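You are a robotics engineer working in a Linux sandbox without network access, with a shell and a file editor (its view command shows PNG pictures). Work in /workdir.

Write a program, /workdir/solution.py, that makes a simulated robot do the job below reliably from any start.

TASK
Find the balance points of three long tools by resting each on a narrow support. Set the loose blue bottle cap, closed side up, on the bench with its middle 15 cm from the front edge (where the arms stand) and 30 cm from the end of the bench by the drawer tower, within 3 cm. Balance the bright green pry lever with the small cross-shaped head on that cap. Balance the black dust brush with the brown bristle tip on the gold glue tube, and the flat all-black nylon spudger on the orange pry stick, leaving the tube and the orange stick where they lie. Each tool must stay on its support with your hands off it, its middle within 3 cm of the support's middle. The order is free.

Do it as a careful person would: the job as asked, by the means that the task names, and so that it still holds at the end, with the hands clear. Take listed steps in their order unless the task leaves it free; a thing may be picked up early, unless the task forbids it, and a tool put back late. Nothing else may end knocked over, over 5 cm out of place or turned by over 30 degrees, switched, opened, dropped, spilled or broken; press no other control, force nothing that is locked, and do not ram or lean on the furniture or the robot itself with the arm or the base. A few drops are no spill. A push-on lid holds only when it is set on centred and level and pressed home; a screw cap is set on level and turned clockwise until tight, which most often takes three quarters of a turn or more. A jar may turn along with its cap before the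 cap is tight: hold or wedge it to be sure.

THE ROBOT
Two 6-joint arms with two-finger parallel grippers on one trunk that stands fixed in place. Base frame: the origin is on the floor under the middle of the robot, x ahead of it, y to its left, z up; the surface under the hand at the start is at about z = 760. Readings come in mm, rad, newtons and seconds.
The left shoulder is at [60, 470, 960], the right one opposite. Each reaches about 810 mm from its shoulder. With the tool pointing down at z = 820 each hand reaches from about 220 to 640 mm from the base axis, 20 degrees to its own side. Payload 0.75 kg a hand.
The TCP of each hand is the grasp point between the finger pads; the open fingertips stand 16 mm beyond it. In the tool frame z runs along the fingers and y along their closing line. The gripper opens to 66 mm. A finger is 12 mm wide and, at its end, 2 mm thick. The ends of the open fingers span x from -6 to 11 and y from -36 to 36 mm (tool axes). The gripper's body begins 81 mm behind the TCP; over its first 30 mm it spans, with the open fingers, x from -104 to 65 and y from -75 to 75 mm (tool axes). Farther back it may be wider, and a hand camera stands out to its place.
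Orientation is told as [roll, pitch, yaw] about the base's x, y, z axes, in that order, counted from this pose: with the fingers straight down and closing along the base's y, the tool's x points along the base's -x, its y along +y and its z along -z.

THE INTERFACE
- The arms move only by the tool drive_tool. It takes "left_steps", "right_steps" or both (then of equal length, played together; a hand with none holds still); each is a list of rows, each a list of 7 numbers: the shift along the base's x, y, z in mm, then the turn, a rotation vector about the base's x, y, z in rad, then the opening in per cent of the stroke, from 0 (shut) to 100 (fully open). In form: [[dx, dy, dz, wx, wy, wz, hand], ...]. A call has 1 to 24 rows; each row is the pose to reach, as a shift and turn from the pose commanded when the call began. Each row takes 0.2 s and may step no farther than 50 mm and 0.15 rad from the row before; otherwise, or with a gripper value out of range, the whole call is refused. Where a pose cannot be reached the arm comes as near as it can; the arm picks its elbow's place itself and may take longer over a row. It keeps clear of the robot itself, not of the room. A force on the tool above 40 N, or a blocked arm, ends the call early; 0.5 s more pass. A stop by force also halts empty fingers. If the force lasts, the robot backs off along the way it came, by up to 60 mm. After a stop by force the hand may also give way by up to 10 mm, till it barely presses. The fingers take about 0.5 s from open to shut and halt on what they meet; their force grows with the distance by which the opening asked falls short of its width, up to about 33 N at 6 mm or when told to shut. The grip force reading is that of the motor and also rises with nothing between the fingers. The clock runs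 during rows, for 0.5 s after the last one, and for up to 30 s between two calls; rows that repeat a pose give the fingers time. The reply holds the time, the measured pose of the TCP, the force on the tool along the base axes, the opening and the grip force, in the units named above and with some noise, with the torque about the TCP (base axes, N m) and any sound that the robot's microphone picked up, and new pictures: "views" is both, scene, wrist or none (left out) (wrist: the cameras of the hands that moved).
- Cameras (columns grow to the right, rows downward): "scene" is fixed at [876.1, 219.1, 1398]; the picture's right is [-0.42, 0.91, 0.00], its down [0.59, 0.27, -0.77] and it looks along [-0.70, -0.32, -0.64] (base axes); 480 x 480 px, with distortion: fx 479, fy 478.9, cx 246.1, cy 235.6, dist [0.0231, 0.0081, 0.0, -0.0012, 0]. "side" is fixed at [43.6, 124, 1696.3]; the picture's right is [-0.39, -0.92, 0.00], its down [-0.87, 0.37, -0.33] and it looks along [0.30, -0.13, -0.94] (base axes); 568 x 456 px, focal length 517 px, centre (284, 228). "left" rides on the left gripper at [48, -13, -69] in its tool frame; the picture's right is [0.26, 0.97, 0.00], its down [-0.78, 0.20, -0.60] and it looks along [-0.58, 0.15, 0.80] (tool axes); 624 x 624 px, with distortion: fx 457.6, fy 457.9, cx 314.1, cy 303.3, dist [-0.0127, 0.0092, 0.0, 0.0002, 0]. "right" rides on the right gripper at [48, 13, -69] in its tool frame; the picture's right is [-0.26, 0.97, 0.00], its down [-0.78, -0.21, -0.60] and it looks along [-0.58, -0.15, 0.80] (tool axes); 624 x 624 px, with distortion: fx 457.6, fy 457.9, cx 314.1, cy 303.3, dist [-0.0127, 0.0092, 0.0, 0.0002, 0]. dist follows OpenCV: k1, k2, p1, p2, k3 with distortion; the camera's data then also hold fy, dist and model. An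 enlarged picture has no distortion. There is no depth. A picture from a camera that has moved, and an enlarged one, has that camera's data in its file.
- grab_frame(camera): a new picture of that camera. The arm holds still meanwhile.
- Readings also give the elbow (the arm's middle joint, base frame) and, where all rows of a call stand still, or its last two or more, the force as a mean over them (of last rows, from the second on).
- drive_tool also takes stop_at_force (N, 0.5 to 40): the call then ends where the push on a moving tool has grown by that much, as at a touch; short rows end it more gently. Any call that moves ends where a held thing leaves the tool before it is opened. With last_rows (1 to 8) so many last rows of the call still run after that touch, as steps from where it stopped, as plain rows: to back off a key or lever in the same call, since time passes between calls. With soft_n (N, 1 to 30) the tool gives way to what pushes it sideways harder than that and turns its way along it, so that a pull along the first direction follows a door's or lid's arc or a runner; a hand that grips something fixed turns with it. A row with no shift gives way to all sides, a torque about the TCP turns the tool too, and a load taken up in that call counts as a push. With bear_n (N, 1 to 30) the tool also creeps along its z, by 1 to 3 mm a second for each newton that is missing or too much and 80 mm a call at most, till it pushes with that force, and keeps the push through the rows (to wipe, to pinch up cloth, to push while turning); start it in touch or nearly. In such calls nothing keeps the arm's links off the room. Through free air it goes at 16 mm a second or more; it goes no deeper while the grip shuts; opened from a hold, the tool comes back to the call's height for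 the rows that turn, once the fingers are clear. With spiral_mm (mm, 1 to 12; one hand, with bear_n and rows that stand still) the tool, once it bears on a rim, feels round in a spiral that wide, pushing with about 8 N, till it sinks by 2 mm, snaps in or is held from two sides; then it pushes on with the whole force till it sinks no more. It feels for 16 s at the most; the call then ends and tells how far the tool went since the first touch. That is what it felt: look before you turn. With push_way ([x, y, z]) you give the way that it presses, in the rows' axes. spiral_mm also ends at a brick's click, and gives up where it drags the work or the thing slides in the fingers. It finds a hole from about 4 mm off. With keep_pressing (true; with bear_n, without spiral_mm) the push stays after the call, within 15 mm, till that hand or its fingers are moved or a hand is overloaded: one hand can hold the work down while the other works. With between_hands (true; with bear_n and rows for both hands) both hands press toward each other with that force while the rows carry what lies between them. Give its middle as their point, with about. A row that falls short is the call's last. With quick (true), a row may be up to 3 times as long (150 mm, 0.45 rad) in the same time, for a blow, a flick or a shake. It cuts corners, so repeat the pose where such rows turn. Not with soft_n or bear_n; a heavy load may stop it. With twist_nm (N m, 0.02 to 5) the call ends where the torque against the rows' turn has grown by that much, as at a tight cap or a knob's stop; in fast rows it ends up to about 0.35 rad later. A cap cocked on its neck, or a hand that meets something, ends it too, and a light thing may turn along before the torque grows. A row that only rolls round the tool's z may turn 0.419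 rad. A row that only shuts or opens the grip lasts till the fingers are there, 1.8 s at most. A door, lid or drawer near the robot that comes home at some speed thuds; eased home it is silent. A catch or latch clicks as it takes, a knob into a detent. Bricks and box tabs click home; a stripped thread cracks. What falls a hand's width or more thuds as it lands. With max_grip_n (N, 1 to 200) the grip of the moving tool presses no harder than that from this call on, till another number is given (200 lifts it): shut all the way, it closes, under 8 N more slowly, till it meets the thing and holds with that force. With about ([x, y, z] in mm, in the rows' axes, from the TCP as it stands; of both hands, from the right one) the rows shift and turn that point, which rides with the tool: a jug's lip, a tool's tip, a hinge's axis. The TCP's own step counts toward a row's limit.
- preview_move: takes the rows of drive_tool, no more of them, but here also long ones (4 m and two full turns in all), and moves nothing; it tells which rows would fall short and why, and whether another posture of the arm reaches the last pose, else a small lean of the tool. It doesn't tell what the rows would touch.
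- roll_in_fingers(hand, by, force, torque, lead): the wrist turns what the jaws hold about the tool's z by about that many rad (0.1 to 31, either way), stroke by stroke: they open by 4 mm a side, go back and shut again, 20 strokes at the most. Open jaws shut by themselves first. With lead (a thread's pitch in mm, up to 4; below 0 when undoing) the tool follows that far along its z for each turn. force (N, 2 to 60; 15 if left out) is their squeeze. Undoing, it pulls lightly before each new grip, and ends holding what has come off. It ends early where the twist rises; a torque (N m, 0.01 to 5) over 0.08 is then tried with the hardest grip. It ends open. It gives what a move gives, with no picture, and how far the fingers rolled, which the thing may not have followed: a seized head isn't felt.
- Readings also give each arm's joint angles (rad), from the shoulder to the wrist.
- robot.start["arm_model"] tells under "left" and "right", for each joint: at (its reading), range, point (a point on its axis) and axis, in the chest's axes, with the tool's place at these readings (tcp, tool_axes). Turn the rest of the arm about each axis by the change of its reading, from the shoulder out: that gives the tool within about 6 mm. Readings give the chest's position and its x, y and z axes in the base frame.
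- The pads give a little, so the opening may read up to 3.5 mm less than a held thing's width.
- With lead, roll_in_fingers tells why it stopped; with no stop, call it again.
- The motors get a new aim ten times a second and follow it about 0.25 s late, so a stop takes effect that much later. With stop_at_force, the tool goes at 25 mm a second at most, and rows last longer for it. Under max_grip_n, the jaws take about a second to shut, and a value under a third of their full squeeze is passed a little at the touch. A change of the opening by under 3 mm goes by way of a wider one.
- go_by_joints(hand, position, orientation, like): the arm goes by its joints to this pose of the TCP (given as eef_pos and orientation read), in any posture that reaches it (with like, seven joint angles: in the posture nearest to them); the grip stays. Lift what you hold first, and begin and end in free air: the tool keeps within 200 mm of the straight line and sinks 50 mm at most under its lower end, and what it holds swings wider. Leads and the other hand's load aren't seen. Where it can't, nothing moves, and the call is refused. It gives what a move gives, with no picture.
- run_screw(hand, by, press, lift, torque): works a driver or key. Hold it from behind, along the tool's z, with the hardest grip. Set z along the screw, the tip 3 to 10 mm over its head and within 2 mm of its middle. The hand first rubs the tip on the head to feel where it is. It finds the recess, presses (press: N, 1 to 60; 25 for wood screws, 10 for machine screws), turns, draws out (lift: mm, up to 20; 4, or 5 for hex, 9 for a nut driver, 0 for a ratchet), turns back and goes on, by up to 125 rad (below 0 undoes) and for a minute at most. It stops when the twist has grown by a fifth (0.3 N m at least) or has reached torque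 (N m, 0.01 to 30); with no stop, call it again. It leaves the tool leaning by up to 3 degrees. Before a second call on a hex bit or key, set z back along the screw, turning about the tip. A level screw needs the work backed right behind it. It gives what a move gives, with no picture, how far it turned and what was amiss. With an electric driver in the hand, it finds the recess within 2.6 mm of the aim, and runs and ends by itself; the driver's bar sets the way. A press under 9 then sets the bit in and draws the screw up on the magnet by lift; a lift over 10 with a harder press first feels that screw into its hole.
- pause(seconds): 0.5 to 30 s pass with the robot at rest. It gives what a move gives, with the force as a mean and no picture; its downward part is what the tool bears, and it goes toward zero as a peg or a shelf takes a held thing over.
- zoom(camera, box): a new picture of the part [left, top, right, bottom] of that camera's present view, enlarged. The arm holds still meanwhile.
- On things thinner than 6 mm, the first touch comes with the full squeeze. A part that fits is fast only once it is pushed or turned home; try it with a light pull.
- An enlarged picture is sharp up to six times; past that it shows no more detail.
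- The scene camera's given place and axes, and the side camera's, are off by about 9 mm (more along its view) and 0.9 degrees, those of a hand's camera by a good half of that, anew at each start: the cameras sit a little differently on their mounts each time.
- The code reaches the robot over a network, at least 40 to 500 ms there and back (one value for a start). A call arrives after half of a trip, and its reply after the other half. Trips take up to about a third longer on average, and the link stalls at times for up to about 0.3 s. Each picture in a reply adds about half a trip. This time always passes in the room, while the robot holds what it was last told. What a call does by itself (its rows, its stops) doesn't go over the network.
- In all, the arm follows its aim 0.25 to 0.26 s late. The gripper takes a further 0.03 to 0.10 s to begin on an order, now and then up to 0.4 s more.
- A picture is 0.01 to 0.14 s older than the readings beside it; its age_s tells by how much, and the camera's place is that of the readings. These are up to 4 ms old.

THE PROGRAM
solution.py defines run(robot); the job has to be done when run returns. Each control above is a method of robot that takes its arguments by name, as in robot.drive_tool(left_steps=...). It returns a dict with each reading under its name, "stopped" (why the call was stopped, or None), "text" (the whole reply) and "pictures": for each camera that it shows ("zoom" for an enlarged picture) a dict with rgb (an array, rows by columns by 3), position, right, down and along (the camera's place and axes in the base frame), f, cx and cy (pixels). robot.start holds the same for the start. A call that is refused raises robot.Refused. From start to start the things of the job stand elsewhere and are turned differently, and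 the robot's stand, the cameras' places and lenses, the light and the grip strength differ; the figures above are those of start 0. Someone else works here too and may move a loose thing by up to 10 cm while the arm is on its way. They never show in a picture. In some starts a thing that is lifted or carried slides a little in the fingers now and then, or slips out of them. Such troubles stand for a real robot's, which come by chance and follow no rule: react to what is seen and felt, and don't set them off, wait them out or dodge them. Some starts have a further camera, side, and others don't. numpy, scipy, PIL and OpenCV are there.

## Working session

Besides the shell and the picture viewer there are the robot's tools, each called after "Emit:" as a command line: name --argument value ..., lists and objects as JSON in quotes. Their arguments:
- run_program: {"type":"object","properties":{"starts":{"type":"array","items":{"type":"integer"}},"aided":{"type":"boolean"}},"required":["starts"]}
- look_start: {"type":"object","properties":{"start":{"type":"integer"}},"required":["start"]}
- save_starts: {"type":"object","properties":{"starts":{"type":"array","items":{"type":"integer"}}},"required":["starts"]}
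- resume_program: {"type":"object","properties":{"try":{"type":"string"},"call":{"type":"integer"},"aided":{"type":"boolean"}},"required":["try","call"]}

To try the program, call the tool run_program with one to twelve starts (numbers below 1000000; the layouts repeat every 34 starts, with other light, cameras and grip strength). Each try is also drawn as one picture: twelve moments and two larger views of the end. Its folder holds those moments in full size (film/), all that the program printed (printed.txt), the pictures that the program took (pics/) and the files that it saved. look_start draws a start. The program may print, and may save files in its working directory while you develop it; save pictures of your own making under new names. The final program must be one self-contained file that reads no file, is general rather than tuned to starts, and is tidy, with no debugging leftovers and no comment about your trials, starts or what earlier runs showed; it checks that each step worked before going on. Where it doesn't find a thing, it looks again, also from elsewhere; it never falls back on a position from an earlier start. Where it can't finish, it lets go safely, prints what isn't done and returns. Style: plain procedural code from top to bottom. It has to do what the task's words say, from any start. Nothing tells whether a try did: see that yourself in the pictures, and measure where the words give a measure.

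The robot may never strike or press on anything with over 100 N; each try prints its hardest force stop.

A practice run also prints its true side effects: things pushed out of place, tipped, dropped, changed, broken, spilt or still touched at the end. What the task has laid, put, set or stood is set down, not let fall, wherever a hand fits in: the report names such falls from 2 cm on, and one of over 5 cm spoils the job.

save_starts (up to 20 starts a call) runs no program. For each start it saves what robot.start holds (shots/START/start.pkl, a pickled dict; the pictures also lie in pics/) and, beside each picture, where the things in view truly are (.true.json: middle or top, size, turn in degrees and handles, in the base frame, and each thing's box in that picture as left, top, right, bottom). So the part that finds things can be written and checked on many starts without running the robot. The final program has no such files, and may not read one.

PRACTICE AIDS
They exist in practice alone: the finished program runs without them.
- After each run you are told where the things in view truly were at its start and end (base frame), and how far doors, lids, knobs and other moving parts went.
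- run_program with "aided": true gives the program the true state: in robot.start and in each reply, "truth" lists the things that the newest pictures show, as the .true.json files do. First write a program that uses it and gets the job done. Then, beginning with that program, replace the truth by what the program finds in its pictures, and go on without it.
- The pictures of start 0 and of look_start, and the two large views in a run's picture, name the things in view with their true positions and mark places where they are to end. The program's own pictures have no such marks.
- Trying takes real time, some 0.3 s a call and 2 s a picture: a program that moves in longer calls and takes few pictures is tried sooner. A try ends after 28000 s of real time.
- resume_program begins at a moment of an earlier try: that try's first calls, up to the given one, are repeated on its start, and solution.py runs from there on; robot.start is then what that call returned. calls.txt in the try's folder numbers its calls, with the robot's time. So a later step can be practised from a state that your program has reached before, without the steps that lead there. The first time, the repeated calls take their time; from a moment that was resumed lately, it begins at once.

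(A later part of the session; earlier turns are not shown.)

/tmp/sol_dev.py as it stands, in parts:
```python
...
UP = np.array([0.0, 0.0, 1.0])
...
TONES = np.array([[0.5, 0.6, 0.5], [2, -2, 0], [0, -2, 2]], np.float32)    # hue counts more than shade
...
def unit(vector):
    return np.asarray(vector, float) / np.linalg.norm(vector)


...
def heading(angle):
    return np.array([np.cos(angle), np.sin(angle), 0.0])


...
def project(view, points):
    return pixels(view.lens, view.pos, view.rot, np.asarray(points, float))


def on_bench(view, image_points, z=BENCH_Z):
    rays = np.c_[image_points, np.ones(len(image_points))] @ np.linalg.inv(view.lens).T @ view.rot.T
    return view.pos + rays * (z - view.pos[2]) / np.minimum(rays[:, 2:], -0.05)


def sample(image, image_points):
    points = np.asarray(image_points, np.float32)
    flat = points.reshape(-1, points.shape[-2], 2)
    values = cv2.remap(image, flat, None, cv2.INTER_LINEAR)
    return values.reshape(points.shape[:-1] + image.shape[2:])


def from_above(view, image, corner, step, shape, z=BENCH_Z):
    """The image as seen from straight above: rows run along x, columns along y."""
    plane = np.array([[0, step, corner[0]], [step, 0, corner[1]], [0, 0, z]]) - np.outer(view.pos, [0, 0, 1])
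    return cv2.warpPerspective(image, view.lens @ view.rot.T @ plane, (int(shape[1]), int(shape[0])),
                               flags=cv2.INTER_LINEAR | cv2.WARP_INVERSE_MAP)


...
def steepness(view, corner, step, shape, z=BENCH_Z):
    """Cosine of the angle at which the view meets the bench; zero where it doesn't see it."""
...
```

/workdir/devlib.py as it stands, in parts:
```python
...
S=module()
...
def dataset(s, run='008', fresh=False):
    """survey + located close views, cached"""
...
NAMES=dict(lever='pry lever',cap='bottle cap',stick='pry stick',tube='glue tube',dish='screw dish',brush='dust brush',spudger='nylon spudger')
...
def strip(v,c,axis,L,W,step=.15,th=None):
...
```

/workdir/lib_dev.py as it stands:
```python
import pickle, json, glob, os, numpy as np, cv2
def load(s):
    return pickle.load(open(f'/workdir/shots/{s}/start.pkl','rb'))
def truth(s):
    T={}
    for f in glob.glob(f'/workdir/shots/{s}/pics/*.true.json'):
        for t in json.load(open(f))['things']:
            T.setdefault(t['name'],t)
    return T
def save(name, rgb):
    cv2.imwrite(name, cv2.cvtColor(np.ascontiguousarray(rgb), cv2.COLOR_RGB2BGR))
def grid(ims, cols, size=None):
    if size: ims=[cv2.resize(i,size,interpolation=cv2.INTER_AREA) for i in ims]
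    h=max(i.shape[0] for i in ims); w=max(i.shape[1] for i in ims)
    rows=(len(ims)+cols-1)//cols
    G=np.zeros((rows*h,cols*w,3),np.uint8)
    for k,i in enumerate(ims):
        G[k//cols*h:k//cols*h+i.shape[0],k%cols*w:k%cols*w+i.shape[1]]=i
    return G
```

```bash
cd /workdir && cat > src/d_things.py <<'EOF'


# ---------------------------------------------------------------- the things

def make_thing(name, shape, parts, section="box", bands=(), balance=0.0):
    """A thing's model along its own axis.

    shape: (place, half width, bottom, top) from end to end, as it lies.  parts: (from, to, half width,
    colour, weight), the stripes to know it by.  section: "box", "round", or "top" where only the top face
    shows clearly.  bands: places where its colour changes.  balance: first guess of its balance point.
    """
    shape = np.array(shape, float)
    rest = shape[:, 3].max() / 2
    rim = np.r_[shape, shape[::-1] * [1, -1, 1, 1], shape[:1]]
    edges = [(a, b, section == "top") for a, b in zip(rim, rim[1:])]
    for place in bands:
        cut = np.array([np.interp(place, shape[:, 0], column) for column in shape.T])
        edges.append((cut * [1, 0.5, 1, 1], cut * [1, -0.5, 1, 1], True))
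    outline = []
    for a, b, on_top in edges:
        count = int(np.ceil(np.linalg.norm((b - a)[:2]) / (1.0 if a[0] == b[0] else 3.0) - 1e-6))
        for part in (np.arange(count) + 0.5) / max(count, 1):
            s, t, bottom, top = a + part * (b - a)
            radius = min((top - bottom) / 2, abs(t)) if section == "round" and a[0] != b[0] else 0.0
            outline.append([s, t, *unit([a[1] - b[1], b[0] - a[0]]), (top if on_top else bottom) - rest, top - rest,
                            radius])
    return SimpleNamespace(name=name, shape=shape, parts=parts, section=section, outline=np.array(outline),
                           balance=balance, half=shape[-1, 0], wide=shape[:, 1].max(), rest=rest, middle=None, axis=None)


def make_things():
    circle = np.linspace(np.pi, 0, 17)
    things = [
        make_thing("lever",
                   [(-49, 0.3, 1, 4), (-44, 3.5, 1, 4), (-41, 9.5, 1, 4), (-35.5, 8, 1, 4), (-34, 3.3, 1, 4),
                    (-33, 3.3, 0, 5), (49, 3.4, 0, 5)],
                   [(-32, 48, 3.4, "green", 0.7), (-42, -34, 8.5, "green", 0.3), (52, 64, 3.4, "green", -0.3)],
                   balance=-4.0),
        make_thing("cap", [(16 * np.cos(angle), 16 * np.sin(angle), 0, 16) for angle in circle],
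                   [(-10, 10, 15, "blue", 1.0), (-34, -22, 15, "blue", -0.5), (22, 34, 15, "blue", -0.5)]),
        make_thing("stick",
                   [(-40, 3.5, 0, 3), (-38, 4.2, 0, 3), (-20, 5.4, 0, 3), (20, 5.4, 0, 3), (38, 4.2, 0, 3),
                    (40, 3.5, 0, 3)],
                   [(-38, 38, 5, "orange", 1.0), (-54, -42, 5, "orange", -0.3), (42, 54, 5, "orange", -0.3)]),
        make_thing("tube",
                   [(-46.5, 13.5, 0.5, 2), (-39, 13.4, 0, 2.7), (-32, 13, 0, 6.3), (-18, 12, 0, 11.5), (-2, 10.6, 0, 15.5),
                    (20, 9.2, 0, 18), (25, 6, 3, 15.5), (33, 5.8, 3, 15), (35, 4.8, 4, 14), (46.5, 4.4, 4.5, 13)],
                   [(-38, -33, 13, "navy", 0.25), (-30, 14, 11.5, "brown", 0.4), (27, 45, 5, "white", 0.35),
                    (52, 64, 5, "white", -0.2)],
                   section="round", bands=(-39, -32, 25)),
        make_thing("brush",
                   [(-87.5, 1.2, 2.4, 4.8), (-75, 2.3, 1.3, 5.9), (-40, 3.1, 0.5, 6.7), (5, 3.6, 0, 7.2),
                    (48.5, 2.9, 0.7, 6.5), (74.5, 2.1, 1.5, 5.7), (87.5, 2.7, 0.9, 6.3)],
                   [(-72, 46, 3.2, "black", 0.4), (51, 73, 2.4, "white", 0.35), (77, 86, 2.4, "brown", 0.25)],
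                   section="round", bands=(48.5, 74.5)),
        make_thing("spudger", [(-73, 0.4, 0, 4), (-53, 3.1, 0, 4), (20, 3.2, 0, 4), (73, 3.7, 0, 4)],
                   [(-56, 72, 3.4, "grey", 0.9), (-68, -56, 2.0, "grey", 0.1), (-88, -76, 3.4, "grey", -0.2),
                    (76, 88, 3.4, "grey", -0.2)],
                   section="top", balance=5.0)]
    return {thing.name: thing for thing in things}


def frame_of(axis):
    """A thing's axes as columns: along it, to its left and up.  Takes one axis or many."""
    left = np.cross(UP, axis)
    left /= np.linalg.norm(left, axis=-1, keepdims=True)
    return np.stack([axis, left, np.cross(axis, left)], axis=-1)


def spine(thing, middle, axis, count=2):
    return middle + np.outer(np.linspace(-thing.half, thing.half, count), axis)


# ---------------------------------------------------------------- finding things by their stripes

def ramp(value, zero, one):
    return np.clip((value - zero) / (one - zero), 0, 1)


def likeness(colour, inside, beside, contrast):
    """How well a stripe shows that colour and stands out from what lies on both sides of it."""
    red, light, blue = inside[..., 0] - inside[..., 1], inside[..., 1], inside[..., 2] - inside[..., 1]
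    above = [light - side[..., 1] for side in beside]
    neutral = ramp(np.abs(red - blue), 0.35, 0.18) * ramp(np.abs(red + blue), 0.35, 0.2)
    if colour == "green":
        shows = ramp(-np.maximum(red, blue), 0.25, 0.5)
    elif colour == "blue":
        shows = ramp(blue - red, 0.25, 0.5) * ramp(light, 4.2, 4.7)
    elif colour == "navy":
        shows = ramp(blue - red, 0.0, 0.25) * ramp(light, 5.1, 4.8)
    elif colour == "orange":
        shows = ramp(red, 0.12, 0.25) * ramp(red, 1.0, 0.8) * ramp(red + blue, -0.1, 0.05) * ramp(light, 4.2, 4.6)
    elif colour == "brown":
        shows = ramp(red - blue, 0.15, 0.45) * ramp(red, 0.0, 0.1)
    elif colour == "white":
        shows = neutral * ramp(np.minimum(*above), 0.05, 0.3)
    elif colour == "black":
        shows = neutral * ramp(np.maximum(*above), 0.9, 0.4) * ramp(light, 4.9, 4.5)
    else:
        shows = neutral * ramp(light, 5.45, 5.25)
    return shows * np.tanh(contrast / (0.25 if colour in ("grey", "black") else 0.6))


def top_picture(views, corner, shape, z, known):
    """The views joined into one picture from above, a pixel to the millimetre.

    A fourth channel tells where it has data; the known things are left out of that.
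    """
    picture, best = np.zeros((*shape, 3), np.float32), np.zeros(shape, np.float32)
    for view in sorted(views, key=lambda view: view.pos[1]):
        flat = from_above(view, cv2.GaussianBlur(view.log, (0, 0), 0.6), corner, 1.0, shape, z)
        cosine = steepness(view, corner, 1.0, shape, z)
        shared = (cosine > 0.7) & (best > 0.7)
        if shared.any():
            flat += np.median((picture - flat)[shared].mean(axis=1))
        better = cosine > np.maximum(best, 0.45)
        picture[better], best[better] = flat[better], cosine[better]
    for thing in known:
        ends = on_bench(views[0], project(views[0], spine(thing, thing.middle, thing.axis)), z)
        cv2.line(best, *(tuple(int(round(v)) for v in (end[:2] - corner)[::-1]) for end in ends), 0, 3)
    return np.dstack([picture, (best > 0).astype(np.float32)])


def search(thing, picture, corner, z):
    """The best matches of the thing's stripes in a picture from above, as (score, middle, axis)."""
    def difference(one, other):
        return np.sqrt(cv2.transform(cv2.transform(one - other, TONES) ** 2, np.ones((1, 3))))

    size = np.array(picture.shape[:2])
    found = []
    count = int(np.clip(thing.half * 0.9, 12, 80))
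    for angle in np.arange(count) * np.pi / count:
        along, across = heading(angle)[:2], heading(angle + np.pi / 2)[:2]
        rows, columns = int(np.abs(along) @ size / 4) + 1, int(np.abs(across) @ size)
        first = corner + (size - 1) / 2 - (4 * rows - 1) / 2 * along - (columns - 1) / 2 * across
        turned = cv2.warpAffine(picture, np.c_[across, along, first - corner][::-1].copy(), (columns, 4 * rows),
                                flags=cv2.INTER_LINEAR | cv2.WARP_INVERSE_MAP)
        turned = cv2.resize(turned, (columns, rows), interpolation=cv2.INTER_AREA)
        colours, known = turned[..., :3].copy(), turned[..., 3] > 0.99
        scores, stripes = np.zeros((2, rows, columns), np.float32), {}
        for start, end, width, colour, weight in thing.parts:
            if (width, colour) not in stripes:
                core, gap = int(0.65 * width), int(round(1.15 * width + 1.2))
                beside = [np.roll(colours, side * gap, axis=1) for side in (-1, 1)]
                contrast = np.minimum(difference(beside[0], np.roll(colours, -core, axis=1)),
                                      difference(beside[1], np.roll(colours, core, axis=1)))
                stripe = likeness(colour, cv2.blur(colours, (2 * core + 1, 1)), beside, contrast)
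                stripe *= known & np.roll(known, gap, axis=1) & np.roll(known, -gap, axis=1)
                stripes[width, colour] = cv2.blur(cv2.dilate(stripe, np.ones((1, 3))), (3, 1))
            mean = cv2.blur(stripes[width, colour], (1, 2 * int((end - start) / 8) + 1), borderType=cv2.BORDER_CONSTANT)
            shift = int(round((start + end) / 8))
            scores += weight * np.array([np.roll(mean, -shift, axis=0), np.roll(mean, shift, axis=0)])
        for _ in range(6):
            back, row, column = np.unravel_index(scores.argmax(), scores.shape)
            found.append((scores[back, row, column], np.r_[first + (4 * row + 1.5) * along + column * across, z],
                          heading(angle + back * np.pi)))
            scores[:, max(row - 8, 0):row + 9, max(column - 12, 0):column + 13] = -1
    matches = []
    for match in sorted(found, key=lambda match: -match[0]):
        if match[0] > 0.25 and all(np.linalg.norm(match[1] - other[1]) > 15 + thing.half / 3 for other in matches):
            matches.append(match)
    return matches[:12]


# ---------------------------------------------------------------- measuring things by their outline

def silhouette(thing, middle, axis, view):
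    """The points that make the thing's outline in this view, and their outward normals, in its own axes."""
    s, t, normal_s, normal_t, bottom, top, radius = thing.outline.T
    normals = np.c_[normal_s, normal_t, 0 * s]
    rays = np.c_[s, t, (bottom + top) / 2] - (view.pos - middle) @ frame_of(axis)
    outward = np.cross(rays, np.cross(UP, normals))
    outward *= (np.sign((outward * normals).sum(axis=1)) / np.linalg.norm(outward, axis=1))[:, None]
    heights = np.where(outward[:, 2] > 0, top - radius, bottom + radius)
    return np.c_[s, t, heights] + radius[:, None] * (outward - normals), outward


def outline_marks(thing, middles, axes, views, blur):
    """For many like poses at once, how clearly each point of the outline lies on an edge (nan if hidden)."""
    frames, central, marks = frame_of(axes), len(axes) // 2, []
    for view in views:
        points, outward = silhouette(thing, middles[central], axes[central], view)
        places = project(view, middles[:, None] + points @ frames.transpose(0, 2, 1))
        steps = project(view, middles[central] + (points + blur * outward) @ frames[central].T) - places[central]
        image = cv2.GaussianBlur(view.log, (0, 0), max(0.6, 0.5 * np.median(np.linalg.norm(steps, axis=1))))
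        change = (sample(image, places + steps) - sample(image, places - steps)) @ TONES.T
        if thing.section == "top":
            change[..., 0] = np.where(outward[:, 2] < -0.1, np.minimum(change[..., 0], 0), change[..., 0])
        rise = np.linalg.norm(change, axis=2)
        hidden = sample(view.free, places) == 0
        marks.append(np.where(hidden.mean(axis=0) > 0.5, np.nan, ~hidden * rise / (rise + 0.3)))
    return np.concatenate(marks, axis=1)


def clearness(thing, middle, axis, views):
    """How much better the outline lies on edges than it would a little to either side."""
    sideways = np.outer([-2.5, 0, 2.5], frame_of(axis)[:, 1])
    marks = outline_marks(thing, middle + sideways, np.array([axis] * 3), views, 0.5)
    if np.isfinite(marks[1]).sum() < 8:
        return 0.0
    return np.nanmean(marks[1] - np.minimum(marks[0], marks[2]))


def fit_outline(thing, middle, axis, views, across, along):
    """Shift the model's ends sideways, and all of it lengthwise, by so many mm at most onto the edges."""
    def best_of(middles, axes, blur):
        axes = axes / np.linalg.norm(axes, axis=1)[:, None]
        best = np.nansum(outline_marks(thing, middles, axes, views, blur), axis=1).argmax()
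        return middles[best], axes[best]

    for step, blur in ((0.6, 0.7), (0.4, 0.5), (0.12, 0.45)):
        left = frame_of(axis)[:, 1]
        shifts = step * np.arange(-int(across / step), int(across / step) + 1)
        back, front = (grid.reshape(-1, 1) for grid in np.meshgrid(shifts, shifts))
        middle, axis = best_of(middle + (back + front) / 2 * left, axis + (front - back) / (2 * thing.half) * left, blur)
        shifts = step * np.arange(-int(along / step), int(along / step) + 1)[:, None]
        middle, axis = best_of(middle + shifts * axis, axis + 0 * shifts, blur)
        across, along = min(across, 3 * step), min(along, 5 * step)
    return middle, axis


def fit_in_space(thing, middle, axis, views):
    """A long thing's place, height and slope from two views on either side of it."""
    middle, axis = fit_outline(thing, middle, axis, views[:1], 4, 8)
    ends = spine(thing, middle, axis)
    other = spine(thing, *fit_outline(thing, middle, axis, views[1:], 12, 6))
    normal = np.cross(other[0] - views[1].pos, other[1] - views[1].pos)
    rays = ends - views[0].pos
    ends = views[0].pos + rays * ((views[1].pos - views[0].pos) @ normal / (rays @ normal))[:, None]
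    return fit_outline(thing, ends.mean(axis=0), unit(ends[1] - ends[0]), views, 0.5, 6)
EOF
cat > t15.py <<'EOF'
from devlib import *
import sys
ims={}
for s in (23,0,31,10):
    arms,V,bench,T=dataset(s)
    for th in S.make_things().values():
        name=NAMES[th.name]; vs=[v for v in V if v.tag==name]; c=np.array(T[name]['centre']); z=760+th.rest
        t=time.time(); res=[]
        corner=c[:2]-130
        pic=S.top_picture(vs,corner,(260,260),z,[])
        M=[m for m in S.search(th,pic,corner,z) if np.linalg.norm(m[1]-c)<15]
        sc,m,a=M[0]
        fits=[S.fit_outline(th,m,a*k,vs,6,10) for k in (1,-1)]
        q=[S.clearness(th,*f,vs) for f in fits]
        m,a=fits[np.argmax(q)]
        one=[S.fit_outline(th,m,a,[v],4,4) for v in vs]
        m3,a3=S.fit_in_space(th,m+[1,2,8],a,vs)
        F=S.frame_of(a)
        down=[v for v in V if v.tag==name+' down']
        print(s,th.name,'%.2f'%sc,'q %.2f/%.2f'%tuple(q),(m-c)[:2].round(1),'%.1f'%np.degrees(np.arctan2(a[1],a[0])),'views',((one[1][0]-one[0][0])@F)[:2].round(1),'3d',((m3-m)@F).round(1),'tilt %.1f'%(a3[2]*th.half),'%.1fs'%(time.time()-t),
          [('%.1f'%((S.fit_outline(th,m,a,[v],3,0)[0]-m)@F[:,1]),'%.2f'%S.clearness(th,*S.fit_outline(th,m,a,[v],3,0),[v])) for v in down])
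        for v in vs: ims.setdefault(th.name,[]).append(strip(v,m,a,th.half+8,th.shape[:,1].max()+5,.14,th))
for n,l in ims.items(): save(f'v/fit_{n}.png',grid(l,{'cap':4,'tube':2,'lever':2,'stick':2}.get(n,1)))
EOF
python t15.py | grep -v True
```

```text
23 lever 0.97 q 0.51/0.40 [ 2.2 -1.5] -0.2 views [0.  0.1] 3d [ 0.  -0.  -0.3] tilt -0.8 0.3s [('-0.1', '0.59'), ('0.0', '0.65'), ('0.1', '0.65'), ('0.0', '0.65')]
23 cap 0.98 q 0.33/0.33 [ 4.  -2.1] 168.4 views [-0.   0.4] 3d [ 1.7 -1.8  8.5] tilt -4.5 0.2s []
23 stick 0.94 q 0.56/0.56 [4.5 2.4] 100.8 views [ 1.3 -0.1] 3d [ 0.2 -0.5 -1.7] tilt 1.0 0.2s []
23 tube 0.79 q 0.26/0.16 [4.6 7.3] 88.9 views [-1.3 -0.1] 3d [ 0.3 -1.5 -4.5] tilt -4.1 0.3s []
23 brush 0.95 q 0.34/0.30 [4.9 1.2] -0.3 views [-0.1 -0.5] 3d [-1.1 -0.1  1.4] tilt -0.1 0.4s []
23 spudger 0.99 q 0.71/0.61 [7.1 3.3] -0.4 views [-0.  -0.5] 3d [-0.2 -0.1  0.8] tilt -0.3 0.3s [('-0.1', '0.81'), ('-0.1', '0.75'), ('0.1', '0.73'), ('0.1', '0.71')]
0 lever 1.00 q 0.53/0.42 [ 0.6 -0.8] -0.1 views [-0.   0.1] 3d [ 0.1  0.  -0.3] tilt -0.8 0.2s [('0.1', '0.60'), ('0.1', '0.62'), ('0.2', '0.70'), ('0.2', '0.68')]
0 cap 0.98 q 0.43/0.43 [ 1.5 -1.7] -102.3 views [0.2 0.1] 3d [ 1.   2.  -6.4] tilt 10.1 0.2s []
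0 stick 0.98 q 0.70/0.70 [ 3. -3.] -65.6 views [ 0.1 -0.1] 3d [-0.8  0.3 -1.2] tilt 1.3 0.2s []
0 tube 0.80 q 0.24/0.17 [2.6 6.2] 89.5 views [-0.1 -0.1] 3d [ 0.3 -0.4 -0.9] tilt -1.5 0.3s []
0 brush 0.93 q 0.42/0.37 [ 2.6 -1.9] -0.2 views [-0.1 -0.2] 3d [ 0.  -0.   0.6] tilt -0.4 0.4s []
0 spudger 0.40 q 0.09/0.12 [1.  9.5] -166.9 views [1.3 0.5] 3d [ 2.   3.7 16.9] tilt -18.5 0.3s [('-2.7', '0.10'), ('1.3', '0.09'), ('-4.3', '0.15'), ('1.6', '0.11')]
31 lever 0.97 q 0.52/0.40 [ 2.6 -1.1] -0.1 views [-0.   0.2] 3d [ 0.1 -0.1 -0.2] tilt -0.7 0.2s [('0.0', '0.58'), ('0.1', '0.57'), ('0.1', '0.68'), ('0.2', '0.69')]
31 cap 0.97 q 0.40/0.40 [ 3.6 -0.9] -165.2 views [-0.1  0.3] 3d [-1.1 -0.  14.6] tilt 4.2 0.2s []
31 stick 0.98 q 0.70/0.70 [4.3 0.2] 84.3 views [ 0.2 -0.1] 3d [ 0.1 -0.4 -1.7] tilt 2.3 0.2s []
31 tube 0.76 q 0.30/0.19 [3.8 0.4] 89.1 views [ 2.  -0.2] 3d [6.2 0.9 2.2] tilt 5.6 0.3s []
31 brush 0.86 q 0.35/0.32 [ 3.6 -0.5] -0.0 views [ 0.2 -0.4] 3d [-0.3  0.2  1.1] tilt -0.9 0.4s []
31 spudger 0.81 q 0.45/0.36 [4.3 0.1] -0.1 views [ 0.5 -0.6] 3d [-0.8 -0.2  2.1] tilt -0.9 0.3s [('0.2', '0.41'), ('0.2', '0.39'), ('0.2', '0.51'), ('0.2', '0.43')]
10 lever 0.99 q 0.53/0.42 [1.  1.7] 0.4 views [-0.   0.2] 3d [ 0.2 -0.  -0.3] tilt -1.0 0.3s [('0.0', '0.58'), ('0.0', '0.61'), ('0.0', '0.71'), ('0.1', '0.69')]
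10 cap 0.98 q 0.39/0.39 [0.9 1.4] -10.5 views [ 0.3 -0.3] 3d [-1.7  2.7  7.7] tilt 15.0 0.2s []
10 stick 0.84 q 0.64/0.64 [ 0.4 -0.4] -129.5 views [-0.1  0.1] 3d [-0.2 -0.2  1.1] tilt 2.1 0.2s []
10 tube 0.79 q 0.23/0.15 [1.4 8.7] 89.8 views [-0.5 -0.3] 3d [ 0.3 -0.1 -0.3] tilt -0.9 0.3s []
10 brush 0.95 q 0.32/0.28 [0.8 0. ] 0.1 views [-0.2 -0.5] 3d [-0.5 -0.1  1.2] tilt -0.3 0.4s []
10 spudger 1.00 q 0.67/0.57 [ 1.2 -0.3] 0.1 views [-0.1 -0.4] 3d [-0. -0.  1.] tilt -0.8 0.3s [('0.0', '0.71'), ('0.0', '0.73'), ('0.0', '0.68'), ('0.0', '0.68')]
```

```bash
cd /workdir && cat > t17.py <<'EOF'
from devlib import *
arms,V,bench,T=dataset(0)
th=S.make_things()['spudger']; name='nylon spudger'; vs=[v for v in V if v.tag==name]; c=np.array(T[name]['centre'])
corner=c[:2]-130; ims=[]
for views in (vs,vs[:1],vs[1:]):
    pic=S.top_picture(views,corner,(260,260),762,[])
    print([(round(float(m[0]),2),(m[1]-c)[:2].round()) for m in S.search(th,pic,corner,762)][:5])
    ims.append(cv2.resize(np.clip(np.exp(pic[...,:3])-12,0,255).astype(np.uint8)*pic[...,3:].astype(np.uint8),None,fx=2,fy=2,interpolation=cv2.INTER_NEAREST))
    for x in (100,130,160): print((pic[x:x+4,121:135,:3].mean(0)@S.TONES.T).T.round(2))if len(views)==2 else None
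save('v/a.png',grid(ims,3))
EOF
python t17.py
```

```text
[(0.84, array([ -6., -35.])), (0.63, array([ 33., -34.])), (0.52, array([-47., -31.])), (0.43, array([54.,  3.])), (0.4, array([2., 6.]))]
[[ 7.67  7.61  7.47  7.35  7.61  7.65  7.63  7.61  7.6   7.37  6.75  7.28  7.3   7.52]
 [-0.13 -0.12 -0.13 -0.07  0.07  0.09  0.09  0.08  0.08  0.05 -0.07 -0.13 -0.14 -0.14]
 [-0.13 -0.13 -0.14 -0.14 -0.09 -0.08 -0.08 -0.08 -0.08 -0.09 -0.15 -0.12 -0.12 -0.12]]
[[ 7.66  7.61  7.45  7.28  7.4   7.43  7.43  7.43  7.42  7.29  6.82  7.15  7.31  7.53]
 [-0.14 -0.14 -0.14 -0.05  0.05  0.07  0.08  0.07  0.07  0.05 -0.08 -0.12 -0.13 -0.14]
 [-0.12 -0.11 -0.12 -0.1  -0.06 -0.06 -0.05 -0.05 -0.05 -0.04 -0.11 -0.11 -0.12 -0.12]]
[[ 7.66  7.58  7.46  7.21  7.4   7.41  7.4   7.39  7.39  7.31  6.92  7.33  7.43  7.56]
 [-0.13 -0.13 -0.11 -0.01  0.06  0.07  0.06  0.07  0.07  0.04 -0.07 -0.1  -0.11 -0.11]
 [-0.13 -0.13 -0.13 -0.09 -0.05 -0.04 -0.04 -0.04 -0.03 -0.03 -0.11 -0.12 -0.13 -0.13]]
[(0.84, array([ -6., -35.])), (0.63, array([ 33., -34.])), (0.52, array([-47., -31.])), (0.5, array([58.,  1.])), (0.46, array([0., 4.]))]
[(0.84, array([ 6., -4.])), (0.49, array([52., -3.])), (0.42, array([-37.,  -0.])), (0.34, array([-78., -39.])), (0.3, array([ 14., -44.]))]
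```

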